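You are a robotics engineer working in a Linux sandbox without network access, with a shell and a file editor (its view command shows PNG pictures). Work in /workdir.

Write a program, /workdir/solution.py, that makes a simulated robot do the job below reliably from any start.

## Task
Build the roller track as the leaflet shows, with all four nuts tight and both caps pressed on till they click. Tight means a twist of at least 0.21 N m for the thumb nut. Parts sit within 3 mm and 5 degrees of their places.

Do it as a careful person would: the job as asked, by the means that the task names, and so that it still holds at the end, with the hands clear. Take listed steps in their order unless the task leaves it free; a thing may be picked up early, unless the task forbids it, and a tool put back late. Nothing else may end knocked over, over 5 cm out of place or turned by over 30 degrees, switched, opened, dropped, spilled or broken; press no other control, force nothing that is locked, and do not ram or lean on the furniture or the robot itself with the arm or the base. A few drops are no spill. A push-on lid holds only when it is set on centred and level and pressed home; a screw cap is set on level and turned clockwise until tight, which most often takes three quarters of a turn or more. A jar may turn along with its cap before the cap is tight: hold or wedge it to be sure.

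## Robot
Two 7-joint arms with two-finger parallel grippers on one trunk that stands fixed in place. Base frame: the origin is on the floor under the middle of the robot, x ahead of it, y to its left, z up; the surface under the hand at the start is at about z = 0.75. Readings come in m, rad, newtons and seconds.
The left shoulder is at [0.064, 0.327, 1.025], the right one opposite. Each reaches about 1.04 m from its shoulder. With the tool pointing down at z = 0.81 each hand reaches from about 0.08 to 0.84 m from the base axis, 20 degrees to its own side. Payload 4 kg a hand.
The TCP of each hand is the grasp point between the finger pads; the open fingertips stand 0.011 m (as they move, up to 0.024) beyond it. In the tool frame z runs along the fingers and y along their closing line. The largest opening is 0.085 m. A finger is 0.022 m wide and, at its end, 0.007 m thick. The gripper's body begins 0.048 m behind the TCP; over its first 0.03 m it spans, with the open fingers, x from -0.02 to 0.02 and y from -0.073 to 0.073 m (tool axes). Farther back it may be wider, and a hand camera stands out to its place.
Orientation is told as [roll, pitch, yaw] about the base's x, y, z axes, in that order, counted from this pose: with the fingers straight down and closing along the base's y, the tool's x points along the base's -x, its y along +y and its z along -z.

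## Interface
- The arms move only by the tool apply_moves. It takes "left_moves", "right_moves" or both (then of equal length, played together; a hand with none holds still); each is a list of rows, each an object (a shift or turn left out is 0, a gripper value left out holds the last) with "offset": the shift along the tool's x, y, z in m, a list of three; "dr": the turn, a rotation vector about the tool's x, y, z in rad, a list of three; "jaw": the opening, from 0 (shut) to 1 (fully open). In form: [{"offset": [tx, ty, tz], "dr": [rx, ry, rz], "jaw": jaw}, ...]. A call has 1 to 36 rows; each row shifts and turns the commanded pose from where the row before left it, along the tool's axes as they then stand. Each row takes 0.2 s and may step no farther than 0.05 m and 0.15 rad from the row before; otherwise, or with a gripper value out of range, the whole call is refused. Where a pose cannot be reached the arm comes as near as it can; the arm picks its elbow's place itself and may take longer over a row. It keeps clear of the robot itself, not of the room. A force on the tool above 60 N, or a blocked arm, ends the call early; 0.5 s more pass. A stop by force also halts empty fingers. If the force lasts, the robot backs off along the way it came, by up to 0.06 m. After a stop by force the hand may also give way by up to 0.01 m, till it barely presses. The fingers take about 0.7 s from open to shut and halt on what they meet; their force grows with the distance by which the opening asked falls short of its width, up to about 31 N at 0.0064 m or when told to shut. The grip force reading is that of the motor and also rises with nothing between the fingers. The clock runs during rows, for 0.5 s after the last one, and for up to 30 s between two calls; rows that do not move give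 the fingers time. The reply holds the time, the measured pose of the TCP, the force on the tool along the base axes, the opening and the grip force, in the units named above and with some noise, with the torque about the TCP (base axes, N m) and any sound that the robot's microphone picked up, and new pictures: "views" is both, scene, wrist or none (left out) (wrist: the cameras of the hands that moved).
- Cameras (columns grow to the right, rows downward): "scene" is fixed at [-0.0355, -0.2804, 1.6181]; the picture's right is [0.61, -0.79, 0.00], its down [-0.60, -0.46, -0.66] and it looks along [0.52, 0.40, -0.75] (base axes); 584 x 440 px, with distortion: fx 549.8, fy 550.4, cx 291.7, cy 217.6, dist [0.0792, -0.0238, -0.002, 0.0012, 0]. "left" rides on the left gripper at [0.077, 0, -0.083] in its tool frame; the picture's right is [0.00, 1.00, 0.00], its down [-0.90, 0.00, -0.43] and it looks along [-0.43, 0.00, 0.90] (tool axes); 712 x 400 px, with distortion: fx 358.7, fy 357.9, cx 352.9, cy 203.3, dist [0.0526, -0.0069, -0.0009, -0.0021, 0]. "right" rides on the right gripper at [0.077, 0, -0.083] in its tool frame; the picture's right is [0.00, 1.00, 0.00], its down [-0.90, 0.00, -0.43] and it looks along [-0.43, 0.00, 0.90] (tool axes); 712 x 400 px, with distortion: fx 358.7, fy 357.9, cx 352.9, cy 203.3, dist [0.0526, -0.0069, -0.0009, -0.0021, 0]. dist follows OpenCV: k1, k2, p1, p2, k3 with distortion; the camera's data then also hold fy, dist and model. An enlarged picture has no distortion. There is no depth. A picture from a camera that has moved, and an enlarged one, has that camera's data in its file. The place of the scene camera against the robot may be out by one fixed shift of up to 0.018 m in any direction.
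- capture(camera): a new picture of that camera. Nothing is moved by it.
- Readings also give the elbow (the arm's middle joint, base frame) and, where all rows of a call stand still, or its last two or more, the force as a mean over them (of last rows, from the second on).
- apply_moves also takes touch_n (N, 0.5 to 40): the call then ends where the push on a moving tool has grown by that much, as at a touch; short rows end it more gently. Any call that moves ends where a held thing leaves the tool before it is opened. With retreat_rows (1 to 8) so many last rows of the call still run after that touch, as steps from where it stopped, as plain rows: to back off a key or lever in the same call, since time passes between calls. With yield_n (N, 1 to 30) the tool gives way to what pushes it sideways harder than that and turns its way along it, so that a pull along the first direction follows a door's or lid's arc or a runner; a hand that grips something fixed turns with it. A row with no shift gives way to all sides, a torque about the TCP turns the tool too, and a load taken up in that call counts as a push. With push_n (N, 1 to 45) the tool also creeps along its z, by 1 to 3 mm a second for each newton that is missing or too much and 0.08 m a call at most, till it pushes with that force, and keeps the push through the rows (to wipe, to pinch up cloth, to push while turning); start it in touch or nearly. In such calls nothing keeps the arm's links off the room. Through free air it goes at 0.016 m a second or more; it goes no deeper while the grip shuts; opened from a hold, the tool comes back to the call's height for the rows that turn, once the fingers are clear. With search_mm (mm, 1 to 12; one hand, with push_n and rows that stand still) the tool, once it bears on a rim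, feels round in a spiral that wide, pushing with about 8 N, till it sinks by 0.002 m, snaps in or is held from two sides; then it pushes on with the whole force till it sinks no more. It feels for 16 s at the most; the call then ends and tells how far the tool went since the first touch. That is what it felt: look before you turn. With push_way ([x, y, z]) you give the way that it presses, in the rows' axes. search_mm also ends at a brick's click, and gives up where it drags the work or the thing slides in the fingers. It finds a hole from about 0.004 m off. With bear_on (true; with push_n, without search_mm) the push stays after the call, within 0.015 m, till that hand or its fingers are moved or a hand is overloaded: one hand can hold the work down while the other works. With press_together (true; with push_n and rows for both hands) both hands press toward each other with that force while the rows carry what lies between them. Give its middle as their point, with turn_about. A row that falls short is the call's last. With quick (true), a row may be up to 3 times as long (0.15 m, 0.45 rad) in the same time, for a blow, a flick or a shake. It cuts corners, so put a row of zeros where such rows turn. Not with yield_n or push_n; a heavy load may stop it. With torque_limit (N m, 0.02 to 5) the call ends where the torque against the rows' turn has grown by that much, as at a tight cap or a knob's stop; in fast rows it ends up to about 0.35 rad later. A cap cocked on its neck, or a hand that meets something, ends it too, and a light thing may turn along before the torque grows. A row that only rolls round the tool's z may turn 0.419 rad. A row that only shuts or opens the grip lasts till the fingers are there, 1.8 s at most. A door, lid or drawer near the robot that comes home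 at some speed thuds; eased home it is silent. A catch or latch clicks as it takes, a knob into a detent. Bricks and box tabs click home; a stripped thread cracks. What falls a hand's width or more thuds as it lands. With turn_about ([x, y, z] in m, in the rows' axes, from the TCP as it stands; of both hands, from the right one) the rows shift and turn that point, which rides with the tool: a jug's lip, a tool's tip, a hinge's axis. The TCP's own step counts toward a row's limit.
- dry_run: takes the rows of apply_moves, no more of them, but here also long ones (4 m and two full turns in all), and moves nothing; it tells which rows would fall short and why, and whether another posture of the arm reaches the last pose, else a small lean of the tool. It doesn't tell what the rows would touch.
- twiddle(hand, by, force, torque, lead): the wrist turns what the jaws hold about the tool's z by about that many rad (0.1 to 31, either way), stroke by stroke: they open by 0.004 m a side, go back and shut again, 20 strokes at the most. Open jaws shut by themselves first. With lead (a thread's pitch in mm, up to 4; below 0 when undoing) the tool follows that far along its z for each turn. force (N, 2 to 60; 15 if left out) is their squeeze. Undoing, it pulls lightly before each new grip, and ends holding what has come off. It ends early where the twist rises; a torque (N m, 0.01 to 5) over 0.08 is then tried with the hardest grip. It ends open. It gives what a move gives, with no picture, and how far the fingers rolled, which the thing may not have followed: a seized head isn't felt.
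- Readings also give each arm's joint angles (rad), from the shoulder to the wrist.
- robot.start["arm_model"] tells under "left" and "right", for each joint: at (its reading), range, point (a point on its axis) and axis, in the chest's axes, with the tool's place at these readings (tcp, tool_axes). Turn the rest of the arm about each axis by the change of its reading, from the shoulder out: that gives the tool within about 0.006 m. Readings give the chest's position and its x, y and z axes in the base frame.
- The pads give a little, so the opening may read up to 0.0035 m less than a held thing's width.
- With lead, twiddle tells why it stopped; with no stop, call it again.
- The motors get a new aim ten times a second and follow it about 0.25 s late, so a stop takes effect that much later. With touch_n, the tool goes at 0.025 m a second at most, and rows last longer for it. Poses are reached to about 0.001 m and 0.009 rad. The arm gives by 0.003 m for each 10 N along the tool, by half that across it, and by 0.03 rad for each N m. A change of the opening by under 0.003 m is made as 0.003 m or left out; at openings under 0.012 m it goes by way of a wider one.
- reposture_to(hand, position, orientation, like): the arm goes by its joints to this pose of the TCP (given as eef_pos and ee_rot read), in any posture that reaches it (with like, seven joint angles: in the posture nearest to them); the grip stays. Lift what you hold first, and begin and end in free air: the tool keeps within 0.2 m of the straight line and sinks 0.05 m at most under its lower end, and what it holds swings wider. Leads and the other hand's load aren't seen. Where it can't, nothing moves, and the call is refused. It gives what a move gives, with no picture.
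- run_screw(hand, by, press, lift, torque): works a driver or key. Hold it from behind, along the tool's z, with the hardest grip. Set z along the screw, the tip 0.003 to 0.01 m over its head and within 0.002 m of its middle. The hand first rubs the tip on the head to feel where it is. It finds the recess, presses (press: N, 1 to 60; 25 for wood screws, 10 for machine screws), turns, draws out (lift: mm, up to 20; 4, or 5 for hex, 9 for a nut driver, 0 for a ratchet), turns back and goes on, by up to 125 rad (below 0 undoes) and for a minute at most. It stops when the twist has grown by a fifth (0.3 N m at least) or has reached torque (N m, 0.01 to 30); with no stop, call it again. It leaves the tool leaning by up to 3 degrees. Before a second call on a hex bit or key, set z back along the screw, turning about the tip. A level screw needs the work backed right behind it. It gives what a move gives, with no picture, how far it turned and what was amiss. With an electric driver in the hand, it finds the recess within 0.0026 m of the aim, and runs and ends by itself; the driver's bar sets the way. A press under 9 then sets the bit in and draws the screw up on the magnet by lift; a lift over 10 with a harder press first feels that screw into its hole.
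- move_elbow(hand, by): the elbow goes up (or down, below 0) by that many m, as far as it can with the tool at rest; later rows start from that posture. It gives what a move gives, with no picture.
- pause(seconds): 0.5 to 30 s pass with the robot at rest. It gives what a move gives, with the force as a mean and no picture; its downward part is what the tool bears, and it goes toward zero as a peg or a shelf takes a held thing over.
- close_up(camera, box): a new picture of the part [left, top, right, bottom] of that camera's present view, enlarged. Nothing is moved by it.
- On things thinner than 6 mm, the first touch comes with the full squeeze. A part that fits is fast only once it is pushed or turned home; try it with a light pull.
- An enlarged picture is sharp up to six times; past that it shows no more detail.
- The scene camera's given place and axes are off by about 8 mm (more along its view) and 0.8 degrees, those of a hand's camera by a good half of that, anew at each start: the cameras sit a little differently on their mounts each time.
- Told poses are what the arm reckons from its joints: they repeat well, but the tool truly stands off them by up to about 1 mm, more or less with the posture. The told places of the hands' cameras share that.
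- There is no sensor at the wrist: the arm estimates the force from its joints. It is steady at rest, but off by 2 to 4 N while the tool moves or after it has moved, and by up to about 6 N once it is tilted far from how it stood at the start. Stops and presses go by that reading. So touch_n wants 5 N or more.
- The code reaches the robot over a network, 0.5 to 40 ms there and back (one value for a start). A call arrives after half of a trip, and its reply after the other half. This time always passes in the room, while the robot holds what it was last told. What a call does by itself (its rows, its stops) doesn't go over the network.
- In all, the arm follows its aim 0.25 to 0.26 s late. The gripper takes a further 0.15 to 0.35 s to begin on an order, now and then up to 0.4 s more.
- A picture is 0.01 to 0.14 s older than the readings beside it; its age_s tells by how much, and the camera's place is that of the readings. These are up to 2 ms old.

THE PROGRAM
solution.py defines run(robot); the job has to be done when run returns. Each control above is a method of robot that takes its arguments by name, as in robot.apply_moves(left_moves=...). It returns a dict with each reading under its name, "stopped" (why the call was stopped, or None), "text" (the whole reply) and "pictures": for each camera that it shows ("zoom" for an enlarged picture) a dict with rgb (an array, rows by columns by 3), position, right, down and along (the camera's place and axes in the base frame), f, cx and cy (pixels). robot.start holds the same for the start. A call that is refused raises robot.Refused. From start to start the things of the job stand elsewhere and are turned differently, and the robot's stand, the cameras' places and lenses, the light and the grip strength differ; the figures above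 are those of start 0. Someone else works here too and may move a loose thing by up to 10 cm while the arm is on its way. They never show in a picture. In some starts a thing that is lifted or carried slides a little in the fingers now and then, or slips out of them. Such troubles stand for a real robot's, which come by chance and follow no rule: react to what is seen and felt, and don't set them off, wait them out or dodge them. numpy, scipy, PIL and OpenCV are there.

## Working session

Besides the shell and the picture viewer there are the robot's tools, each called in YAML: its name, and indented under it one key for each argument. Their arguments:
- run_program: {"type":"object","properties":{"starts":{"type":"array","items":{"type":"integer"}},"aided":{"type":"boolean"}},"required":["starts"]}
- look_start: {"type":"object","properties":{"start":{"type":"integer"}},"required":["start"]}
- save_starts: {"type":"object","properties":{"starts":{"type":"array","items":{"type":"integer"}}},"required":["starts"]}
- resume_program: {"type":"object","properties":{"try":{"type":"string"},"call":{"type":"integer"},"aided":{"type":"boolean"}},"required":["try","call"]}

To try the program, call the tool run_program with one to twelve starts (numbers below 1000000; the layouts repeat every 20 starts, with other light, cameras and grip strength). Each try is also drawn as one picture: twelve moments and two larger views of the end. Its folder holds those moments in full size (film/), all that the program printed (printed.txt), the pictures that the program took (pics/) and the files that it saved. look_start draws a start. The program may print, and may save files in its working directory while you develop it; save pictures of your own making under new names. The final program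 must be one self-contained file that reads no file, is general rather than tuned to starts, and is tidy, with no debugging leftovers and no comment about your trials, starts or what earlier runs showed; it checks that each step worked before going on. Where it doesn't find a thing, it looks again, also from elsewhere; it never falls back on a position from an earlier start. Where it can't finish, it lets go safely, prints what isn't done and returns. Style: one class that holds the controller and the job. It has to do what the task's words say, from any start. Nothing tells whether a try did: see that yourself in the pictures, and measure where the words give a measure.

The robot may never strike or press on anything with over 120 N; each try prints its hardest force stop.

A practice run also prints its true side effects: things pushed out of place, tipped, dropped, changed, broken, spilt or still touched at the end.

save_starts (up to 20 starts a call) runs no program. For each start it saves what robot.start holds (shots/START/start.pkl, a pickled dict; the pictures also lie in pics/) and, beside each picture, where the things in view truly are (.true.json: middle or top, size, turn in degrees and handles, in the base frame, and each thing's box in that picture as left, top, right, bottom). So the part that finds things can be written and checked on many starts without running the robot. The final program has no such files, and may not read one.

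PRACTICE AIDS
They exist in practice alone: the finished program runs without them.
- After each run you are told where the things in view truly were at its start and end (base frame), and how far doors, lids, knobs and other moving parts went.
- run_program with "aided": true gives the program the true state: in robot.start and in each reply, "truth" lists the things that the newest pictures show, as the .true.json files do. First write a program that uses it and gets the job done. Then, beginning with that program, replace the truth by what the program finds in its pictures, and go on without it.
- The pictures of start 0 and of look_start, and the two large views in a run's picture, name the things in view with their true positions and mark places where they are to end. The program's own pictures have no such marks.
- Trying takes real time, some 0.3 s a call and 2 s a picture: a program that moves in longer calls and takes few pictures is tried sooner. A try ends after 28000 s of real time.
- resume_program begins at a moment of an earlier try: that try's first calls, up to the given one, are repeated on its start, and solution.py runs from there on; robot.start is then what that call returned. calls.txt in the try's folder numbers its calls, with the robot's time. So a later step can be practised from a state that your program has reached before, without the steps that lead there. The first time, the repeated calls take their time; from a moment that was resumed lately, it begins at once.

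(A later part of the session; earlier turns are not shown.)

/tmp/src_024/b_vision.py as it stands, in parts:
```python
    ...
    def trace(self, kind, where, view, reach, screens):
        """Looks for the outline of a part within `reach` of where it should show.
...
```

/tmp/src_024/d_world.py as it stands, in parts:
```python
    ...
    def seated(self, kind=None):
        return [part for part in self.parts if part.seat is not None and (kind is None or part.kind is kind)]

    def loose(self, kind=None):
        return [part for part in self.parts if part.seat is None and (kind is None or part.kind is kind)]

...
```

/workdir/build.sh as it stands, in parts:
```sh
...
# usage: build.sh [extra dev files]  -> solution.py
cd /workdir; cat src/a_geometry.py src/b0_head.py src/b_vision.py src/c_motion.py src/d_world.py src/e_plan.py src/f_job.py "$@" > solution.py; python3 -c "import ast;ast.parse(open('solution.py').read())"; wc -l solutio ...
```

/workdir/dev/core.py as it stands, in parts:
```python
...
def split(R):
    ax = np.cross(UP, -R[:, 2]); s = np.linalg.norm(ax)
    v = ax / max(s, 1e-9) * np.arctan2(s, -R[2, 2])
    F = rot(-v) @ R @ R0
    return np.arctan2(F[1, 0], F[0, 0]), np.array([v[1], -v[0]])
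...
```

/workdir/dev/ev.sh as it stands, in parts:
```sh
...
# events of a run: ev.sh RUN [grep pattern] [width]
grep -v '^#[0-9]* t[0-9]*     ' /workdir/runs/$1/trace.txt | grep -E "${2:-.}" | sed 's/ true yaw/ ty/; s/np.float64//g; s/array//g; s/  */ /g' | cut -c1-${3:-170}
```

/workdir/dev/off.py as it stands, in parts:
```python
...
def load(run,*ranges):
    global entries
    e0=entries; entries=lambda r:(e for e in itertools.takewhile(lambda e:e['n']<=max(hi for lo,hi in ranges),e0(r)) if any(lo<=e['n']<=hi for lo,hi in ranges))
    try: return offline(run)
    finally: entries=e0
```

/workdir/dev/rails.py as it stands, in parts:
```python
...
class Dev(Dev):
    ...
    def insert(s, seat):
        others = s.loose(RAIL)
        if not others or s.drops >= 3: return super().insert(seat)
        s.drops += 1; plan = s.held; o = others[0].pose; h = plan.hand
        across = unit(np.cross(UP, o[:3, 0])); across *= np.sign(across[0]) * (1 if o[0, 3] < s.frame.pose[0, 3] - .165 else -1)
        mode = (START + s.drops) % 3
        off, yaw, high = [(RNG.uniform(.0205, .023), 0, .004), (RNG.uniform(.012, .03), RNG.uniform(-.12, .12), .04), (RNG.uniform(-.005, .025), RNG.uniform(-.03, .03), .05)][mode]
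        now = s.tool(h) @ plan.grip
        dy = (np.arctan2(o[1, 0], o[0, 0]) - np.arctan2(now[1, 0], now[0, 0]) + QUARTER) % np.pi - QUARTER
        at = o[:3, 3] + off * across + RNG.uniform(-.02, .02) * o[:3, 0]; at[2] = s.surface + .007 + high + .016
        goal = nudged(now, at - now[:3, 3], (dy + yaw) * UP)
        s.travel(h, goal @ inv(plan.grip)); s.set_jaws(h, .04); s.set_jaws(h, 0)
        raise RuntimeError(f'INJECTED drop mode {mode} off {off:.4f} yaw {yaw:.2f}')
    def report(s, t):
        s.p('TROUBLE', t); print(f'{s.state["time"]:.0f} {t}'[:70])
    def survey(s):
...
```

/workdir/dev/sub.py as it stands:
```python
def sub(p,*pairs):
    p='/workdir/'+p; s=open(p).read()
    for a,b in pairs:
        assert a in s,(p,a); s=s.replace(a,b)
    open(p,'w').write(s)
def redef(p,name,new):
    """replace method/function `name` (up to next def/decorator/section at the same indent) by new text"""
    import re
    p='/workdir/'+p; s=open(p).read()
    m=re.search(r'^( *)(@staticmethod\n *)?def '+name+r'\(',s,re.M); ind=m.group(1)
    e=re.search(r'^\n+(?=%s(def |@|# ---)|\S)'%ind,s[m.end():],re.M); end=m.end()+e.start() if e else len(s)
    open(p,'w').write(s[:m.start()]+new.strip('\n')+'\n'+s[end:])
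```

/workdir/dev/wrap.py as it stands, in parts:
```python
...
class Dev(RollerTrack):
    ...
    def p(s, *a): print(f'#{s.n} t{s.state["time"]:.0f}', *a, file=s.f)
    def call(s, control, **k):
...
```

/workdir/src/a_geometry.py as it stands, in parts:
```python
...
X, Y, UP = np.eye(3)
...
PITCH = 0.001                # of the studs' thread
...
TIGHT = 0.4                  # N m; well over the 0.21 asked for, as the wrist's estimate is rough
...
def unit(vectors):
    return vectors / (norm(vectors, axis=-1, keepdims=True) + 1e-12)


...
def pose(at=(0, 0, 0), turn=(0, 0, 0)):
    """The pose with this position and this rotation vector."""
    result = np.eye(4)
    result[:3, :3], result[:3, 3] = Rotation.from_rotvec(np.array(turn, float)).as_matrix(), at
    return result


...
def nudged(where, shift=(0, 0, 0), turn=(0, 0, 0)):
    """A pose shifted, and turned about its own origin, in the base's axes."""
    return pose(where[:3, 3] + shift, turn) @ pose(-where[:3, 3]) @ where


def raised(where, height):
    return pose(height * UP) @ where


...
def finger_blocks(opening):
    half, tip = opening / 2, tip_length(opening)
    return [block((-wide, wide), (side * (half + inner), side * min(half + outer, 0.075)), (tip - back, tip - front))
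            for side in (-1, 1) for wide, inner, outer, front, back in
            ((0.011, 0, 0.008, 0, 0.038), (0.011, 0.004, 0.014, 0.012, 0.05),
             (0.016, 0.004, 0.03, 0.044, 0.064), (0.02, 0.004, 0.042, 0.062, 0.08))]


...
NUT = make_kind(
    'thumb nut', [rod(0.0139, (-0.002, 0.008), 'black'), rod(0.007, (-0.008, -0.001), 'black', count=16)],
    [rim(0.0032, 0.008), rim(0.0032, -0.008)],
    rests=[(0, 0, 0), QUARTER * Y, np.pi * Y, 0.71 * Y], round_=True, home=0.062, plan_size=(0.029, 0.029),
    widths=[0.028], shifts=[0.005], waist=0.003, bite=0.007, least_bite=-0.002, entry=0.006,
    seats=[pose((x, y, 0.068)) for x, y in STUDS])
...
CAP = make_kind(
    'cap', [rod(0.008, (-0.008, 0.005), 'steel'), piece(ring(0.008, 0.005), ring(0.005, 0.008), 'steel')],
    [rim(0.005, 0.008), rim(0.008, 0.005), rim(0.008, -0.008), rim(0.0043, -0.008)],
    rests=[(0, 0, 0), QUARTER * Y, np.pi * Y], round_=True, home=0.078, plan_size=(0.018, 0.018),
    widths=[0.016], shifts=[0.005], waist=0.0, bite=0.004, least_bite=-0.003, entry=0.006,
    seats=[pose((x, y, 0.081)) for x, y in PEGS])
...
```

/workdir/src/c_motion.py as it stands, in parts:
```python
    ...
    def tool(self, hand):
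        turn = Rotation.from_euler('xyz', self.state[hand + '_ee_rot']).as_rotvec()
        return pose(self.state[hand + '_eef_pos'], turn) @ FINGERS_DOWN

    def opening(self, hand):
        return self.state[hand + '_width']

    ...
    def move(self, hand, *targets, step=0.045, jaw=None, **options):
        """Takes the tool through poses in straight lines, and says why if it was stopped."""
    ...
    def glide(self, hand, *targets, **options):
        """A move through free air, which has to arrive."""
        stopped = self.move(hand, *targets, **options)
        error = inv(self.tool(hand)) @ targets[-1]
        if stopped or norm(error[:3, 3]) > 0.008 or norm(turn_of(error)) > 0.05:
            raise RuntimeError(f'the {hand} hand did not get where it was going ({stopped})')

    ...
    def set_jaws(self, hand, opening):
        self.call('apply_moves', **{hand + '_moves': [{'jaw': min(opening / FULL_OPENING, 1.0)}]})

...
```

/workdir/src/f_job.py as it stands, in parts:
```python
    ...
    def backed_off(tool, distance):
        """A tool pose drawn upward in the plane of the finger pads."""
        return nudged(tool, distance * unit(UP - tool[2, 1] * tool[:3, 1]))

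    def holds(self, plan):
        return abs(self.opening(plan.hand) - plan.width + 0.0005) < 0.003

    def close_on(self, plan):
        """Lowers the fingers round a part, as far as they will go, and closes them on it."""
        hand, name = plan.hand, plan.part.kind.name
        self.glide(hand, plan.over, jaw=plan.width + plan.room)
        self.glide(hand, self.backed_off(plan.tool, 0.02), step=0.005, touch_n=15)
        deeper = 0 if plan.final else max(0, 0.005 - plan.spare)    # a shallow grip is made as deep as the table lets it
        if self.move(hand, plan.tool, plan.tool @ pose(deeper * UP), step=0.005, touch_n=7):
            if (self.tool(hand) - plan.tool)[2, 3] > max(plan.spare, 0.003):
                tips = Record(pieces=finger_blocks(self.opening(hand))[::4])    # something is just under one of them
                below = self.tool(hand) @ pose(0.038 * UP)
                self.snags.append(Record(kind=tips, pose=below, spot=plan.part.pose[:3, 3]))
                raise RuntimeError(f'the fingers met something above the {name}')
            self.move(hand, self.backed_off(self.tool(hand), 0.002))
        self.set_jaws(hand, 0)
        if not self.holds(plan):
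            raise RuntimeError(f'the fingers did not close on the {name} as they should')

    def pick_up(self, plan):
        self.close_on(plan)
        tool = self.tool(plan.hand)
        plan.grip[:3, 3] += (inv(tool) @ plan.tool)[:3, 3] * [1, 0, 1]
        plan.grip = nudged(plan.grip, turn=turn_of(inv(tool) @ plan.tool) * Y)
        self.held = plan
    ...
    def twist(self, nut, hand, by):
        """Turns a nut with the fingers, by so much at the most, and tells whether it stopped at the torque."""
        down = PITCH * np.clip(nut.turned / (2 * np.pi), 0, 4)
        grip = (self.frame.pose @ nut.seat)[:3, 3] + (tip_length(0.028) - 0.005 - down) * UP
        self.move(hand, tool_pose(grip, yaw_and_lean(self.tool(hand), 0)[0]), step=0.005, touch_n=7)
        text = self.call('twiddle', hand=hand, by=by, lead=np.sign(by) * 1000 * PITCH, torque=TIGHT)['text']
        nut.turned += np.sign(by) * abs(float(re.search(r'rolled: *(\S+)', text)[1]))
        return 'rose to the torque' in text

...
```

```bash
cd /workdir; for r in 024_start134 024_start133 024_start137 022_start138 024_start128 024_start139; do echo "== $r"; n=$(grep -m1 TROUBLE runs/$r/trace.txt | sed -E 's/#([0-9]+).*/\1/'); cat runs/$r/printed.txt | head -5; done; grep -n -B14 "did not run down" runs/024_start134/trace.txt | cut -c1-400 | sed -E 's/q \[[^]]*\]//; s/  */ /g'
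```

```text
== 024_start134
At 1132 s: a thumb nut did not run down its stud.
sim 1855.7 real 4212 calls 476
== 024_start133
At 1267 s: the cap does not sit in the fingers as it should.
sim 1436.3 real 3175 calls 472
== 024_start137
At 1307 s: the fingers did not close on the cap as they should.
sim 1425.6 real 3204 calls 462
== 022_start138
At 1445 s: the fingers did not close on the cap as they should.
sim 1572.3 real 2944 calls 499
== 024_start128
At 363 s: the fingers did not close on the thumb nut as they should.
sim 1463.6 real 3424 calls 461
== 024_start139
At 399 s: the fingers did not close on the thumb nut as they should.
At 1513 s: the fingers did not close on the cap as they should.
At 1604 s: the fingers did not close on the cap as they should.
At 1686 s: the fingers did not close on the cap as they should.
At 1772 s: the fingers did not close on the cap as they should.
333-#316 t910 twidd l [0.4755 0.2402 0.8412] [-0. 0. 0.18] F [1.4, 0.5, -0.4] Mz 0.11 w 0.0408 fingers rolled: 12.339 | strokes: 8
334-#317 t911 apply l [0.4756 0.2402 0.8412] [-0. 0. 0.18] F [1.3, 0.5, -0.4] Mz 0.11 w 0.0408 
335-#318 t978 twidd l [0.4753 0.2403 0.8425] [-0. 0. -0.85] F [-0.3, -0.4, 0.8] Mz 0.12 w 0.0417 fingers rolled: 10.489 | strokes: 7
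336-#319 t986 apply l [0.4752 0.2403 0.8425] [-0. -0. -2.1] F [0.2, 1.3, 0.4] Mz -0.05 w 0.0417 
337-#320 t988 apply l [0.4752 0.2402 0.8422] [-0. 0.01 -0.85] F [0.0, 1.8, 1.0] Mz 0.15 w 0.0417 
338-#321 t1054 twidd l [0.4756 0.2393 0.8433] [-0. -0. 1.96] F [-0.9, 2.5, 1.0] Mz -0.03 w 0.042 fingers rolled: 9.756 | strokes: 9
339-#322 t1054 apply l [0.4755 0.2407 0.8409] [-0. 0. 1.96] F [-0.2, 2.1, 0.2] Mz -0.11 w 0.042 
340-#323 t1119 twidd l [0.4742 0.2405 0.8431] [ 0. -0. -0.81] F [-0.4, 2.0, 0.7] Mz -0.02 w 0.042 fingers rolled: 12.235 | strokes: 6
341-#324 t1120 apply l [0.4742 0.2405 0.8431] [ 0. -0. -0.81] F [-0.4, 2.1, 0.7] Mz -0.03 w 0.0621 
342-#325 t1128 apply l [0.4742 0.241 0.865 ] [ 0. -0. -2.06] F [-1.2, 1.2, -0.8] Mz 0.09 w 0.0621 
343-#326 t1130 apply l [0.4743 0.2408 0.8698] [-0. -0. -0.8] F [0.1, 1.0, 1.6] Mz -0.17 w 0.0621 
344-#327 t1132 apply l [0.4746 0.2403 0.9202] [-0. -0. -0.8] F [0.8, 2.2, -2.0] Mz -0.06 w 0.0591 
345-#328 t1132 track sup 0.20 [0. 0. 0.] yaw -1.3 
346-#329 t1132 confirm True sup 0.81 [-0.1 -1.1 -0.1] thumb nut [0.4753 0.2395 0.8208] z[ 0.01 -0.01 1. ] x[ 1. -0.001] 
347:#329 t1132 TROUBLE a thumb nut did not run down its stud
```

```bash
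cd /workdir; sed -n '318,333p;347,420p' runs/024_start134/trace.txt | grep -E "twidd|TROUBLE|confirm|track|apply l \[ ?0.47" | cut -c1-420 | sed -E 's/  */ /g'; echo; grep -h twidd runs/024_start12[02]/trace.txt | cut -c1-420 | sed -E 's/  */ /g' | head -24
```

```text
#303 t672 track sup 0.88 [-0. 0.2 0. ] yaw -1.3 
#304 t672 confirm True sup 0.86 [-0.5 -0.3 -0.2] thumb nut [0.4747 0.0403 0.8206] z[-0.01 -0. 1. ] x[ 1. -0.001] 
#307 t684 apply l [0.4753 0.2397 0.9036] [ 0. -0. 1.05] F [-1.9, 3.2, -1.9] Mz -0.04 w 0.0447 q [-0.3 0.5 -0.7 1.8 0.4 1. 1.5] 
#308 t684 apply l [0.4754 0.2411 0.8769] [0. 0. 1.04] F [0.5, 0.8, 0.3] Mz 0.09 w 0.0447 q [-0.2 0.6 -0.7 1.8 0.4 0.9 1.5] 
#309 t684 track sup 0.00 [0. 0. 0.] yaw -1.3 
#310 t686 apply l [0.4756 0.2404 0.8451] [-0. 0. 1.04] F [1.2, 0.8, 2.5] Mz 0.08 w 0.0447 q [-0.2 0.6 -0.6 1.9 0.5 0.8 1.4] 
#311 t748 twidd l [0.475 0.2404 0.8444] [-0.01 0.01 -0.88] F [0.8, 1.9, 0.2] Mz -0.18 w 0.0408 q [-0.4 0.8 -1.1 1.8 0.9 1. 3. ] fingers rolled: 14.486 | strokes: 6
#312 t755 apply l [0.475 0.2405 0.8435] [ 0. -0. -2.13] F [0.5, 1.1, -0.5] Mz -0.05 w 0.0408 q [ 0.4 0.5 0.2 1.9 -0.2 0.7 -1.1] 
#313 t758 apply l [0.4746 0.24 0.8438] [ 0. -0. -0.87] F [2.3, 0.7, -0.5] Mz -0.13 w 0.0408 q [ 0.6 0.6 0.6 1.9 -0.4 0.8 -2.1] 
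#314 t823 twidd l [0.4753 0.2401 0.8409] [ 0.01 0.01 -0. ] F [1.1, 0.0, 0.8] Mz 0.1 w 0.0408 q [-0.3 0.7 -0.9 1.8 0.7 0.9 2.3] fingers rolled: 17.977 | strokes: 6
#315 t824 apply l [0.476 0.2403 0.8407] [-0. -0. -0.] F [1.6, 1.5, 0.4] Mz 0.02 w 0.0408 q [-0.4 0.7 -0.9 1.9 0.7 0.9 2.3] 
#316 t910 twidd l [0.4755 0.2402 0.8412] [-0. 0. 0.18] F [1.4, 0.5, -0.4] Mz 0.11 w 0.0408 q [-0.3 0.7 -0.8 1.9 0.7 0.9 2.1] fingers rolled: 12.339 | strokes: 8
#329 t1132 TROUBLE a thumb nut did not run down its stud
#331 t1134 apply l [0.4745 0.2403 0.9201] [-0. -0. -0.8] F [0.8, 2.2, -1.9] Mz -0.06 w 0.0699 q [ 0.7 0.5 0.6 1.8 -0.3 1. -2.2] 
#332 t1135 apply l [0.4742 0.241 0.9453] [-0. -0. -0.8] F [1.5, 1.4, -1.1] Mz -0.04 w 0.0699 q [ 0.7 0.4 0.7 1.8 -0.3 1.1 -2.3] 
#333 t1136 apply l [0.4735 0.2403 0.9956] [-0. -0. -0.8] F [-0.5, 2.6, -1.2] Mz -0.12 w 0.06 q [ 0.7 0.4 0.7 1.7 -0.2 1.2 -2.3] 
#354 t1173 apply l [0.4798 0.1599 1.0392] [ 0. -0. 1.56] F [1.5, 2.6, 1.1] Mz -0.03 w 0.0852 q [-0.1 0.5 -0.7 1.4 0.3 1.4 0.9] 
#360 t1197 apply l [0.474 0.2403 0.9037] [0. 0. 1.05] F [-0.9, 0.7, -1.0] Mz 0.0 w 0.0453 q [-0.3 0.6 -0.8 1.8 0.5 1. 1.4] 
#361 t1198 apply l [0.4751 0.2394 0.8759] [0. 0. 1.04] F [-2.0, 1.1, 1.0] Mz -0.07 w 0.0453 q [-0.3 0.6 -0.8 1.8 0.5 0.9 1.4] 
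#362 t1198 track sup 0.00 [0. 0. 0.] yaw -0.7 
#363 t1200 apply l [0.4749 0.2408 0.8423] [0. 0. 1.04] F [0.3, 0.2, 2.1] Mz -0.02 w 0.0453 q [-0.3 0.7 -0.7 1.9 0.6 0.8 1.3] 
#364 t1279 twidd l [0.4748 0.2402 0.8456] [-0.01 -0.01 1.2 ] F [-0.1, 2.3, -2.6] Mz -0.08 w 0.0408 q [-0.2 0.6 -0.6 1.9 0.5 0.8 1.3] fingers rolled: 12.427 | strokes: 7
#365 t1280 apply l [0.4753 0.2402 0.8413] [0. 0. 1.2] F [-0.7, 1.0, -1.4] Mz 0.06 w 0.0408 q [-0.2 0.6 -0.6 1.9 0.5 0.8 1.3] 
#366 t1330 twidd l [0.4759 0.2402 0.8424] [0. 0. 0.11] F [0.4, 1.6, -1.3] Mz -0.12 w 0.042 q [-0.3 0.7 -0.9 1.8 0.7 0.9 2.2] fingers rolled: 6.702 | strokes: 5 | stopped: the twist at the wrist rose to the torque asked for
#367 t1331 apply l [0.4758 0.2402 0.8424] [0. 0. 0.11] F [0.4, 1.6, -1.2] Mz -0.12 w 0.0621 q [-0.3 0.7 -0.9 1.8 0.7 0.9 2.2] 
#368 t1332 apply l [0.4759 0.2403 0.8678] [0. 0. 0.11] F [0.1, 1.4, -1.5] Mz -0.14 w 0.0621 q [-0.4 0.7 -0.9 1.8 0.6 1. 2.2] 
#369 t1333 apply l [0.476 0.2408 0.9178] [0. 0. 0.11] F [-0.9, -0.2, -1.6] Mz 0.01 w 0.0591 q [-0.4 0.6 -1. 1.8 0.6 1.1 2.3] 
#370 t1333 track sup 0.66 [0. 0. 0.] yaw -0.7 
#371 t1333 confirm True sup 0.78 [ 0.7 -0.8 0.1] thumb nut [0.4757 0.2395 0.8209] z[0.01 0. 1. ] x[1. 0.001] 
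#374 t1335 track sup 0.90 [ 0.1 -0.7 0. ] yaw -1.2 
#376 t1399 twidd l [0.645 0.0396 0.8428] [ 0. 0. -0.44] F [0.9, 1.2, 0.6] Mz -0.12 w 0.042 q [ 0.2 1.1 -0.6 0.9 0.6 1.3 2.8] fingers rolled: 13.788 | strokes: 5
#378 t1472 twidd l [0.6442 0.0397 0.8421] [ 0.01 -0. -0.44] F [0.9, 3.3, 0.2] Mz 0.04 w 0.0417 q [ 0.2 1.1 -0.6 0.9 0.6 1.3 2.8] fingers rolled: 15.708 | strokes: 6
#380 t1526 twidd l [0.6447 0.0395 0.8398] [0.01 0. 0.67] F [-0.6, 2.7, 0.3] Mz -0.17 w 0.0423 q [ 0.3 1.1 -0.4 0.9 0.4 1.3 1.8] fingers rolled: 8.308 | strokes: 5 | stopped: the twist at the wrist rose to the torque asked for
#384 t1529 track sup 0.87 [0.1 0. 0. ] yaw -1.1 
#385 t1529 confirm True sup 0.84 [ 0.4 -0.1 0.3] thumb nut [0.6453 0.0394 0.8212] z[0.01 0. 1. ] x[ 1. -0.] 
#388 t1532 track sup 0.20 [0. 0. 0.] yaw -1.1 
#390 t1595 twidd l [0.6453 0.2394 0.8426] [ 0.01 -0. -0.18] F [0.1, 1.9, 0.4] Mz 0.08 w 0.0417 q [-0.2 1. -0.7 1.2 0.6 1.2 2.8] fingers rolled: 13.788 | strokes: 5
#393 t1671 twidd l [0.6456 0.24 0.8407] [-0. -0.01 0.69] F [-0.1, 1.7, -1.1] Mz -0.04 w 0.0411 q [-0.1 0.9 -0.6 1.2 0.5 1.1 2. ] fingers rolled: 17.977 | strokes: 6
#395 t1733 twidd l [0.645 0.2383 0.8416] [-0. 0. 1.35] F [-1.1, 1.9, -1.2] Mz 0.16 w 0.0405 q [-0. 0.9 -0.4 1.2 0.3 1.1 1.4] fingers rolled: 7.522 | strokes: 7 | stopped: the twist at the wrist rose to the torque asked for
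#399 t1736 track sup 0.33 [0. 0. 0.] yaw -1.1 
#400 t1736 confirm True sup 0.76 [ 0.6 -0. -0. ] thumb nut [0.6457 0.2395 0.8208] z[0.01 0. 1. ] x[ 1. -0.001] 

#291 t547 twidd l [0.4252 0.0398 0.8429] [ 0. -0. -1.23] F [-0.4, -0.8, 0.7] Mz -0.15 w 0.0406 q [ 0.1 0.9 -1.1 1.7 0.9 1.1 2.9] fingers rolled: 14.312 | strokes: 6
#294 t625 twidd l [0.4252 0.0396 0.8407] [ 0.02 -0. -0.36] F [0.1, -0.7, -1.1] Mz -0.08 w 0.0406 q [ 0.1 0.8 -0.9 1.7 0.7 1. 2.2] fingers rolled: 17.977 | strokes: 6
#296 t675 twidd l [0.4251 0.0401 0.8402] [0. 0. 1.8] F [-0.9, -0.4, 0.8] Mz -0.13 w 0.0406 q [ 0.4 0.6 -0.3 1.7 0.3 0.8 0.4] fingers rolled: 5.812 | strokes: 5 | stopped: the twist at the wrist rose to the torque asked for
#308 t759 twidd r [0.4253 0.2403 0.8407] [-0. -0. 1.29] F [-0.8, 0.1, 0.6] Mz 0.0 w 0.0403 q [ 1.1 1.1 0.3 0.7 -0.3 1.3 -2.7] fingers rolled: 17.279 | strokes: 6
#310 t832 twidd r [0.4253 0.2403 0.8404] [ 0. -0.01 1.29] F [-0.3, -0.6, 1.1] Mz -0.22 w 0.0397 q [ 1.1 1.1 0.4 0.8 -0.3 1.3 -2.7] fingers rolled: 15.708 | strokes: 6
#312 t872 twidd r [0.4267 0.2407 0.8412] [-0. -0. -2.81] F [-2.0, -1.7, 1.0] Mz -0.14 w 0.0406 q [ 1. 1.1 -0. 0.7 0. 1.3 -0.7] fingers rolled: 4.712 | strokes: 4 | stopped: the twist at the wrist rose to the torque asked for
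#322 t948 twidd r [0.5951 0.0399 0.8425] [0.01 0. 0.78] F [-1.1, -0.6, -0.9] Mz -0.09 w 0.0416 q [ 0.8 1. 0.5 0.9 -0.4 1.3 -2.7] fingers rolled: 17.279 | strokes: 6
#324 t1022 twidd r [0.595 0.0401 0.8403] [-0.01 -0. 0.78] F [-0.5, 0.6, 0.1] Mz -0.19 w 0.0416 q [ 0.8 1. 0.5 0.9 -0.4 1.3 -2.7] fingers rolled: 15.708 | strokes: 6
#326 t1063 twidd r [0.5952 0.0401 0.8417] [ 0. -0. 2.8] F [-2.0, 0.0, -0.1] Mz 0.02 w 0.0416 q [ 0.6 1. 0.1 0.9 -0.1 1.2 -0.9] fingers rolled: 4.957 | strokes: 4 | stopped: the twist at the wrist rose to the torque asked for
#338 t1144 twidd l [0.5952 0.2396 0.842 ] [ 0.01 0. -0.54] F [0.1, -0.3, -0.5] Mz -0.07 w 0.0406 q [-0.3 0.9 -0.9 1.4 0.8 1.1 3. ] fingers rolled: 14.137 | strokes: 6
#341 t1222 twidd l [0.5946 0.2398 0.839 ] [ 0. -0. 0.32] F [1.2, -0.3, -0.9] Mz -0.19 w 0.0406 q [-0.2 0.9 -0.7 1.4 0.6 1.1 2.2] fingers rolled: 17.977 | strokes: 6
#343 t1262 twidd l [0.5954 0.2402 0.8404] [0. 0. 1.45] F [-1.2, -2.6, -1.5] Mz 0.0 w 0.0406 q [-0.1 0.8 -0.4 1.4 0.3 1. 1.3] fingers rolled: 5.864 | strokes: 4 | stopped: the twist at the wrist rose to the torque asked for
#369 t697 twidd r [ 0.5322 -0.1091 0.842 ] [-0.01 0. 0.08] F [0.3, 1.3, -0.5] Mz 0.13 w 0.0408 q [ 0.9 0.8 0.8 1.5 -0.7 1.1 -3. ] fingers rolled: 17.977 | strokes: 6
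#372 t773 twidd r [ 0.5322 -0.1092 0.8393] [ 0. -0.01 0.95] F [0.6, 0.1, -0.4] Mz 0.08 w 0.04 q [ 0.8 0.8 0.6 1.6 -0.5 1. -2.2] fingers rolled: 17.977 | strokes: 6
#374 t827 twidd r [ 0.5317 -0.1095 0.8408] [-0. -0.01 2.54] F [1.5, 0.7, -1.0] Mz 0.09 w 0.0408 q [ 0.5 0.7 0.2 1.5 -0.2 0.9 -0.9] fingers rolled: 3.491 | strokes: 7 | stopped: the twist at the wrist rose to the torque asked for
#384 t903 twidd r [0.5253 0.0902 0.8406] [ 0.01 -0. 0.69] F [-0.2, -0.3, -0.6] Mz 0.08 w 0.0403 q [ 1. 1. 0.6 1.1 -0.5 1.2 -2.9] fingers rolled: 17.628 | strokes: 6
#387 t979 twidd r [0.5251 0.0903 0.8376] [ 0.01 -0.01 1.57] F [0.1, 0.4, -1.9] Mz 0.02 w 0.0403 q [ 0.9 1. 0.4 1.1 -0.4 1.2 -2.1] fingers rolled: 17.977 | strokes: 6
#389 t1007 twidd r [0.5248 0.0904 0.8405] [0. 0. 2.68] F [0.9, 0.5, -1.2] Mz 0.06 w 0.0408 q [ 0.8 0.9 0.1 1.1 -0.1 1.2 -1.1] fingers rolled: 2.915 | strokes: 3 | stopped: the twist at the wrist rose to the torque asked for
#399 t1082 twidd r [ 0.7015 -0.1031 0.8409] [-0.01 -0.01 0.52] F [0.2, 1.0, -2.1] Mz -0.02 w 0.0408 q [ 0.5 1.1 0.5 0.7 -0.4 1.4 -2.8] fingers rolled: 17.279 | strokes: 6
#401 t1143 twidd r [ 0.7018 -0.1032 0.8403] [ 0.01 -0. 0.52] F [0.5, 0.2, -0.9] Mz 0.01 w 0.0408 q [ 0.5 1.1 0.5 0.7 -0.4 1.4 -2.8] fingers rolled: 12.566 | strokes: 5
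#403 t1198 twidd r [ 0.7015 -0.1034 0.8399] [ 0. -0.01 2.34] F [0.9, 0.8, -1.8] Mz 0.08 w 0.0408 q [ 0.4 1.1 0.1 0.7 -0.1 1.4 -1.1] fingers rolled: 8.325 | strokes: 5 | stopped: the twist at the wrist rose to the torque asked for
#415 t1279 twidd l [0.6948 0.0964 0.8431] [ 0.02 0. -0.27] F [-0.9, 1.3, -1.2] Mz 0.16 w 0.0416 q [ 0.2 1.1 -0.5 0.7 0.5 1.4 2.9] fingers rolled: 13.614 | strokes: 5
#417 t1340 twidd l [0.6948 0.0966 0.841 ] [ 0. -0. -0.1] F [-1.6, -1.8, 0.1] Mz 0.13 w 0.0421 q [ 0.2 1.1 -0.5 0.7 0.5 1.4 2.7] fingers rolled: 12.392 | strokes: 5
#419 t1408 twidd l [0.694 0.0954 0.8371] [0.01 0.01 0.69] F [-2.4, 0.0, 0.3] Mz 0.08 w 0.0403 q [ 0.2 1.1 -0.4 0.7 0.3 1.4 2. ] fingers rolled: 12.374 | strokes: 6 | stopped: the twist at the wrist rose to the torque asked for
```

```bash
cd /workdir; python3 - <<'E'
import pickle,glob,re,numpy as np
for r in sorted(glob.glob('runs/018_*')+glob.glob('runs/022_*')+glob.glob('runs/024_*')):
    g=[]
    f=open(r+'/log.pkl','rb')
    while len(g)<3:
        try: e=pickle.load(f)
        except EOFError: break
        h=e['world']['held']
        if h: g.append(e[h[1]+'_grasp_force'])
    nuts=[];t=0;n=0;ex=[]
    for l in open(r+'/trace.txt'):
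        m=re.search(r'rolled: (\S+) \| strokes: (\d+)',l)
        if m:
            t+=float(m[1]);n+=int(m[2])
            if 'rose' in l: nuts.append((round(t),n));t=n=0
    print(r[5:],np.round(np.mean(g),1),nuts)
E
```

```text
018_start108 30.6 [(38, 16), (38, 16), (39, 15), (38, 16)]
018_start109 31.7 [(38, 16), (38, 17), (38, 17), (38, 16)]
018_start110 42.8 [(38, 16), (38, 16), (38, 16), (38, 16)]
018_start111 nan []
018_start112 30.4 [(38, 16), (38, 16), (38, 17), (38, 16)]
018_start113 24.6 [(38, 15), (38, 17), (39, 19), (38, 16)]
018_start114 19.7 [(38, 17), (38, 17), (38, 17), (38, 16)]
018_start115 42.8 [(38, 16), (38, 15), (38, 16), (38, 16)]
018_start116 39.1 [(38, 17), (38, 16), (38, 16), (38, 17)]
018_start117 30.9 [(38, 16), (38, 17), (38, 15), (38, 16)]
018_start118 20.9 [(38, 16), (37, 16), (38, 17), (38, 16)]
018_start119 43.7 [(38, 15), (38, 16), (38, 16), (38, 15)]
022_start100 33.9 [(38, 15), (38, 17), (38, 17), (38, 15)]
022_start101 37.6 [(38, 17), (38, 16), (38, 16), (38, 15)]
022_start102 39.8 [(38, 15), (38, 16), (39, 16), (38, 16)]
022_start103 22.9 [(38, 16), (54, 32), (38, 17), (38, 16)]
022_start104 35.8 []
022_start105 27.8 [(38, 16), (38, 17), (38, 17), (38, 16)]
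022_start106 33.1 [(37, 16), (38, 16), (38, 17), (38, 16)]
022_start107 35.1 [(38, 17), (38, 16), (38, 15), (38, 15)]
022_start129 22.8 [(38, 17), (38, 17), (38, 16), (38, 17)]
022_start130 38.8 [(38, 17), (39, 16), (39, 17), (38, 15)]
022_start131 21.9 [(38, 16), (39, 17), (39, 16), (38, 17)]
022_start138 24.7 [(38, 16), (39, 17), (38, 17), (38, 17)]
024_start120 40.0 [(38, 17), (38, 16), (38, 16), (38, 16)]
024_start122 30.9 [(39, 19), (39, 15), (38, 16), (38, 16)]
024_start124 43.5 [(38, 16), (38, 16), (38, 16), (38, 16)]
024_start126 27.9 [(39, 18), (37, 17), (38, 17), (38, 17)]
024_start128 27.9 [(39, 16), (40, 19), (38, 15), (38, 16)]
024_start132 41.9 [(38, 15), (38, 16), (38, 16), (38, 16)]
024_start133 28.8 [(38, 15), (38, 17), (39, 16), (38, 16)]
024_start134 22.0 [(38, 16), (96, 54), (38, 16), (39, 18)]
024_start135 39.5 [(38, 16), (38, 16), (38, 16), (38, 18)]
024_start136 30.9 [(38, 16), (39, 17), (38, 16), (38, 17)]
024_start137 38.0 [(38, 15), (38, 16), (38, 15), (38, 15)]
024_start139 28.8 [(38, 16), (38, 17), (38, 17), (39, 17)]
numpy/_core/fromnumeric.py:3860: RuntimeWarning: Mean of empty slice.
  return _methods._mean(a, axis=axis, dtype=dtype,
numpy/_core/_methods.py:144: RuntimeWarning: invalid value encountered in scalar divide
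  ret = ret.dtype.type(ret / rcount)
```

```bash
cd /workdir; for r in 024_start133 024_start137 022_start138 024_start128 024_start139; do echo "== $r"; n=$(grep -n -m1 TROUBLE runs/$r/trace.txt | cut -d: -f1); sed -n "$((n-9)),$((n+75))p" runs/$r/trace.txt | awk 'NR<=10 || /identify/' | head -11 | sed -E 's/q \[[^]]*\]//; s/Mz [^ ]*//; s/np.float64//g; s/array//g; s/  */ /g' | cut -c1-170; done
```

```text
== 024_start133
#367 t1256 plan cap {} 0.2s ('right', 0.02, 'pick', ([177., 0., 0.]), 'place', ([-150., -0., 0.]), 'grip', ([ 0., -0., 20.]), 0.011)
#368 t1258 apply r [ 0.4142 -0.2062 0.8454] [ 0. -0. 3.09] F [0.7, 0.1, 0.4] w 0.0272 
#369 t1260 apply r [ 0.4124 -0.2066 0.8049] [ 0. -0. 3.1] F [-0.4, 1.2, 0.3] w 0.0272 
#370 t1262 apply r [ 0.4132 -0.2065 0.7849] [ 0. -0. 3.09] F [-0.6, 0.1, 1.2] w 0.0272 
#371 t1263 apply r [ 0.4132 -0.2062 0.786 ] [ 0. -0. 3.09] F [-0.6, 0.9, -0.1] w 0.0157 
#372 t1264 apply r [ 0.4133 -0.2061 0.8057] [ 0. -0. 3.09] F [1.5, 0.2, -1.1] w 0.0157 
#373 t1266 apply r [ 0.5127 -0.1301 0.9014] [ 0. -0. -2.62] F [-0.6, 0.2, 0.0] w 0.014 
#374 t1267 apply r [ 0.5133 -0.1298 0.8773] [ 0. 0. -2.62] F [1.6, 0.3, 0.3] w 0.014 
#375 t1267 inhand sup [0.35 0.32 0.33 0.31 0.29 0.32 0.21] [0. 0. 0.] [-0. -0. 0.] cap [ 0.5135 -0.1297 0.8566] z[-0. -0. 1.] x[-0.865 -0.502] 
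#375 t1267 TROUBLE the cap does not sit in the fingers as it should
#415 t1335 identify sup 0.80 [0.68 0.73 0.68 0.86] cap [ 0.4154 -0.2081 0.766 ] z[0. 0. 1.] x[0.903 0.43 ] 
== 024_start137
#386 t1297 plan cap {} 0.2s ('right', 0.03, 'pick', ([-175., 0., 0.]), 'place', ([-120., -0., 0.]), 'grip', ([-0., 0., 20.]), 0.011)
#387 t1299 apply r [ 0.4881 -0.3232 0.9142] [-0.01 0. -3.05] F [-1.0, 0.8, -1.6] w 0.0455 
#388 t1300 apply r [ 0.4888 -0.3233 0.845 ] [ 0.01 -0. -3.05] F [-0.6, 0.3, 0.4] w 0.0455 
#389 t1300 identify sup 0.82 [0.73 0.74 0.72 0.83] cap [ 0.489 -0.3224 0.7682] z[ 0. -0. 1.] x[ 0.915 -0.403] 
#389 t1300 plan cap {} 0.2s ('right', 0.03, 'pick', ([-174., 0., 0.]), 'place', ([-120., -0., 0.]), 'grip', ([-0., 0., 20.]), 0.011)
#390 t1302 apply r [ 0.489 -0.3221 0.8487] [-0. -0. -3.03] F [-0.7, -0.4, 0.1] w 0.0268 
#391 t1304 apply r [ 0.4892 -0.3222 0.808 ] [-0. -0. -3.03] F [-0.3, -1.1, 1.6] w 0.0268 
#392 t1306 apply r [ 0.4894 -0.3224 0.7877] [ 0. 0. -3.04] F [-0.2, -0.5, 1.2] w 0.0268 
#393 t1307 apply r [ 0.4894 -0.3224 0.7877] [ 0. 0. -3.04] F [-0.2, -0.5, 1.2] w 0.0 
#393 t1307 TROUBLE the fingers did not close on the cap as they should
#428 t1367 identify sup 0.78 [0.7 0.67 0.68 0.82] cap [ 0.5328 -0.2954 0.7658] z[0. 0. 1.] x[ 0.491 -0.871] 
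== 022_start138
#421 t1436 apply r [ 0.4161 -0.3359 0.9134] [ 0. -0.18 -3. ] F [0.8, -0.3, -1.8] w 0.0461 
#422 t1437 apply r [ 0.4145 -0.3362 0.839 ] [ 0. -0.18 -3. ] F [0.9, 0.5, -1.6] w 0.0461 
#423 t1437 identify sup 0.77 [0.71 0.71 0.66 0.7 ] cap [ 0.4118 -0.3373 0.7573] z[-0. -0. 1.] x[-0.818 -0.575] 
#423 t1437 plan cap {} 0.2s ('right', 0.21, 'pick', ([-175., -1., 10.]), 'place', ([-118., -9., 5.]), 'grip', ([ 0., -0., 20.]), 0.011)
#424 t1439 apply r [ 0.4144 -0.337 0.8365] [-0. -0.18 -3.05] F [-1.3, -0.3, -1.2] w 0.0269 
#425 t1441 apply r [ 0.4152 -0.3368 0.7973] [-0. -0.18 -3.05] F [1.1, -0.8, -1.4] w 0.0269 
#426 t1443 apply r [ 0.416 -0.3371 0.783 ] [-0. -0.18 -3.05] F [1.5, -0.6, -1.0] w 0.0269 stopped in row 5 (right hand): the force on the tool changed by as much as was a
#427 t1444 apply r [ 0.4153 -0.3371 0.7852] [-0. -0.18 -3.05] F [1.2, -1.4, -2.2] w 0.0269 
#428 t1445 apply r [ 0.4177 -0.3359 0.7896] [-0. -0.17 -3.05] F [0.6, -0.3, 7.8] w 0.0 
#428 t1445 TROUBLE the fingers did not close on the cap as they should
#463 t1504 identify sup 0.74 [0.68 0.54 0.59 0.84] cap [ 0.412 -0.3371 0.7582] z[0. 0. 1.] x[0.864 0.504] 
== 024_start128
#226 t353 plan thumb nut {} 0.2s ('right', 0.12, 'pick', ([130., 0., -0.]), 'place', ([-135., -0., 0.]), 'grip', ([ 0. , 0. , 19.4]), 0.011)
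#227 t356 apply r [ 0.5489 -0.2781 0.9023] [ 0. -0. 2.27] F [1.2, 0.6, 0.3] w 0.0576 
#228 t357 apply r [ 0.5495 -0.2754 0.8448] [ 0. -0. 2.27] F [1.5, 0.2, 0.6] w 0.0576 
#229 t357 identify sup 0.86 [0.74 0.78 0.74 0.66] thumb nut [ 0.5491 -0.2766 0.7669] z[ 0. -0. 1.] x[ 0.454 -0.891] 
#229 t357 plan thumb nut {} 0.2s ('right', 0.04, 'pick', ([132., 0., 0.]), 'place', ([-135., -0., 0.]), 'grip', ([ 0. , 0. , 19.4]), 0.011)
#230 t359 apply r [ 0.5494 -0.2768 0.8462] [ 0. -0. 2.3] F [1.4, -0.2, 0.1] w 0.0388 
#231 t361 apply r [ 0.5494 -0.2771 0.8059] [0. 0. 2.31] F [1.1, 0.3, -0.5] w 0.0388 
#232 t362 apply r [ 0.5485 -0.2763 0.7867] [-0.01 0. 2.31] F [0.4, -0.2, -0.6] w 0.0388 
#233 t363 apply r [ 0.5484 -0.2763 0.7866] [-0.01 0. 2.31] F [0.1, 0.0, -0.5] w 0.0 
#233 t363 TROUBLE the fingers did not close on the thumb nut as they should
#268 t436 identify sup 0.94 [0.8 0.82 0.84 0.76] thumb nut [ 0.4698 -0.3213 0.7667] z[0. 0. 1.] x[-0.527 -0.85 ] 
== 024_start139
#244 t388 repos l [0.3394 0.4806 1.0303] [-0. 0. 1.57] F [-0.7, -0.5, -0.2] w 0.06 
#245 t391 apply r [ 0.7442 -0.0349 0.9042] [-0. 0.17 -2.46] F [-0.2, -1.1, -0.1] w 0.058 
#246 t392 apply r [ 0.753 -0.0317 0.8377] [ 0. 0.18 -2.46] F [0.3, -0.5, 0.3] w 0.058 
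#247 t392 identify sup 0.84 [0.66 0.65 0.66 0.77] thumb nut [ 0.7546 -0.0313 0.7582] z[0. 0. 1.] x[ 0.822 -0.569] 
#247 t392 plan thumb nut {} 0.2s ('right', 1.19, 'pick', ([-140., 6., -8.]), 'place', ([-149., 5., -9.]), 'grip', ([-0.5, -0. , 19.4]), 0.011)
#248 t394 apply r [ 0.7518 -0.0331 0.8364] [ 0. 0.18 -2.44] F [0.2, -0.5, 0.0] w 0.0391 
#249 t396 apply r [ 0.7521 -0.0325 0.7978] [-0. 0.17 -2.43] F [1.3, -0.5, 0.9] w 0.0391 
#250 t398 apply r [ 0.753 -0.0331 0.778 ] [ 0. 0.18 -2.44] F [0.6, -0.7, 0.4] w 0.0391 
#251 t399 apply r [ 0.752 -0.0332 0.7777] [ 0. 0.18 -2.44] F [1.2, -0.6, 0.9] w 0.0 
#251 t399 TROUBLE the fingers did not close on the thumb nut as they should
#285 t466 identify sup 0.92 [0.82 0.75 0.78 0.8 ] thumb nut [ 0.454 -0.1196 0.767 ] z[0. 0. 1.] x[0.681 0.733] 
```

```bash
cd /workdir; grep -E "^#(46[3-9]) " runs/022_start138/trace.txt | sed -E 's/q \[[^]]*\]//; s/Mz [^ ]*//; s/np.float64//g; s/array//g; s/  */ /g' | cut -c1-170; python3 - <<'E'
import glob,re
# grips where the descent was stopped by a touch: how far above plan, and result
for r in sorted(glob.glob('/workdir/runs/018_*')+glob.glob('/workdir/runs/022_*')+glob.glob('/workdir/runs/024_*')):
    L=open(r+'/trace.txt').read().split('\n')
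    for i,l in enumerate(L):
        if ' identify ' in l:
            seg=[x for x in L[i+1:i+14]]
            ap=[x for x in seg if ' apply ' in x][:5]
            if len(ap)>3 and 'stopped' in ap[2] and 'identify' not in ''.join(seg[:seg.index(ap[2])]):
                f=lambda x:re.sub(r' +',' ',x)
                print(r[-12:],f(l)[:95].split('] ',1)[1],'|',f(ap[2]).split('F')[0][-45:],re.search(r' w (\S+)',ap[4])[1])
E
```

```text
#463 t1504 identify sup 0.74 [0.68 0.54 0.59 0.84] cap [ 0.412 -0.3371 0.7582] z[0. 0. 1.] x[0.864 0.504] 
#463 t1504 plan cap {} 0.2s ('right', 0.3, 'pick', ([-90., -10., -0.]), 'place', ([-118., -9., 5.]), 'grip', ([-0., 0., 20.]), 0.011)
#464 t1507 apply r [ 0.4113 -0.3334 0.8374] [ 0. -0.17 -1.56] F [-0.7, -1.2, -2.0] w 0.0271 
#465 t1509 apply r [ 0.4122 -0.3337 0.7973] [ 0. -0.18 -1.56] F [0.1, -1.7, 0.5] w 0.0271 
#466 t1510 apply r [ 0.4119 -0.3332 0.7784] [ 0. -0.18 -1.56] F [1.1, -0.1, -2.0] w 0.0271 
#467 t1511 apply r [ 0.4119 -0.3332 0.7786] [ 0. -0.18 -1.56] F [1.3, 0.1, -1.4] w 0.0156 
#468 t1513 apply r [ 0.4122 -0.3336 0.7985] [ 0. -0.18 -1.56] F [0.9, -1.0, -1.9] w 0.0156 
#469 t1516 apply r [ 0.6316 -0.0703 0.9125] [ 0. -0.18 -2.06] F [0.6, -0.9, -2.1] w 0.0156 
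018_start110 thumb nut [ 0.468 -0.2887 0.7554] z[-0. -0. 1 |  l [ 0.467 -0.2862 0.782 ] [-0.01 0.17 2.09]  0.0268
018_start113 thumb nut [ 0.4337 -0.3908 0.7567] z[0. 0. 1. |  r [ 0.4333 -0.3939 0.7783] [ 0. 0.18 -2.01]  0.0278
018_start118 guide rail [0.469 0.079 0.7586] z[-0.15 -0.01 | y l [0.4657 0.079 0.7844] [-0.15 -0.01 1.57]  0.02
018_start118 cap [ 0.4115 -0.3385 0.7522] z[-0. 0. 1.] x[- | y r [ 0.4155 -0.339 0.783 ] [-0. -0.18 3.08]  0.0384
018_start118 cap [ 0.4114 -0.3394 0.7519] z[0. 0. 1.] x[0 | r [ 0.4118 -0.3359 0.7752] [-0. -0.18 -1.7 ]  0.016
022_start103 thumb nut [ 0.6996 -0.3413 0.7581] z[-0. -0.  |  r [ 0.6942 -0.3431 0.7828] [ 0. 0.35 -2.94]  0.0276
022_start105 thumb nut [ 0.7501 -0.339 0.7594] z[-0. -0. 1 | ly r [ 0.7439 -0.3392 0.7835] [0. 0.35 3.1 ]  0.0275
022_start138 cap [ 0.4118 -0.3373 0.7573] z[-0. -0. 1.] x |  r [ 0.416 -0.3371 0.783 ] [-0. -0.18 -3.05]  0.0
024_start120 thumb nut [ 0.5057 -0.2907 0.7593] z[0. 0. 1.] | y l [ 0.5041 -0.2893 0.7809] [-0. 0.17 2.1 ]  0.0282
```

```bash
cd /workdir; python3 - <<'E'
exec(open('/workdir/dev/sub.py').read())
redef('src/f_job.py', 'close_on', '''
    def close_on(self, plan):
        """Lowers the fingers round a part, as far as they will go, and closes them on it.

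        A shallow grip on a part that is only to be laid aside is made as deep as the table lets it.
        """
        hand, name = plan.hand, plan.part.kind.name
        deepest = plan.tool @ pose((0 if plan.final else max(0, 0.005 - plan.spare)) * UP)
        self.glide(hand, plan.over, jaw=plan.width + plan.room)
        self.glide(hand, self.backed_off(plan.tool, 0.02), step=0.005, touch_n=15)
        if self.move(hand, plan.tool, deepest, step=0.005, touch_n=7):
            short = (self.tool(hand) - plan.tool)[2, 3]
            if short > 0.003:    # something is just under one of the fingertips, which the next plan has to avoid
                tips, below = Record(pieces=finger_blocks(self.opening(hand))[::4]), self.tool(hand) @ pose(0.038 * UP)
                self.snags.append(Record(kind=tips, pose=below, spot=plan.part.pose[:3, 3]))
                if short > plan.spare:
                    raise RuntimeError(f'the fingers met something above the {name}')
            self.move(hand, self.backed_off(self.tool(hand), 0.002))
        self.set_jaws(hand, 0)
        if not self.holds(plan):
            raise RuntimeError(f'the fingers did not close on the {name} as they should')
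''')
sub('src/f_job.py', ("""        text = self.call('twiddle', hand=hand, by=by, lead=np.sign(by) * 1000 * PITCH, torque=TIGHT)['text']
""", """        torque = TIGHT if nut.turned < 48 else 0.75 * TIGHT    # past the thread's length, weak fingers are slipping
        text = self.call('twiddle', hand=hand, by=by, lead=np.sign(by) * 1000 * PITCH, torque=torque)['text']
"""))
E
cat > dev/caps.py <<'E'

import os
START = int(os.getcwd().split('start')[-1].split('_')[0]) if 'start' in os.getcwd() else -1
RNG = np.random.default_rng(START + 11)
KINDS = [CAP] if START % 20 == 19 else [NUT, CAP]
class Dev(Dev):
    count = None
    def open_seats(s, kind):
        if not any(kind is k for k in KINDS): return []
        return super().open_seats(kind) if kind is CAP or not s.seated(NUT) else []
    def screw_down(s, nut): nut.home = True
    def insert(s, seat):
        plan = s.held; h = plan.hand; k = plan.part.kind.name; s.count = s.count or {}
        if START % 20 == 19 or s.count.get(k, 0) >= 2:
            if plan.part.kind is NUT: seat[2, 3] = 0.068
            return super().insert(seat)
        s.count[k] = s.count.get(k, 0) + 1
        t = s.tool(h); lean = RNG.uniform(.7, 1.05)
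        s.move(h, raised(t, RNG.uniform(.04, .07)))
        t = s.tool(h); out = unit((t[:3, 3] - s.shoulder[h]) * [1, 1, 0])
        s.move(h, nudged(t, turn=-lean * np.cross(UP, out)))
        s.set_jaws(h, s.opening(h) + .015); s.set_jaws(h, 0)
        raise RuntimeError(f'INJECTED drop of {k}')
    def report(s, t):
        s.p('TROUBLE', t)
        if 'INJECTED' not in str(t): print(f'{s.state["time"]:.0f} {t}'[:70])
    def survey(s):
        super().survey()
        s.p('loose', [(p.kind.name[-4:], p.pose[:3, 3].round(3).tolist(), p.pose[2, 2].round(2).tolist()) for p in s.loose() if p.kind.home and p.pose[2, 2] < .95])
PATIENCE = 9
E
awk 'length>120' src/*.py; ./build.sh dev/wrap.py dev/caps.py
```

```text
1468 solution.py
```

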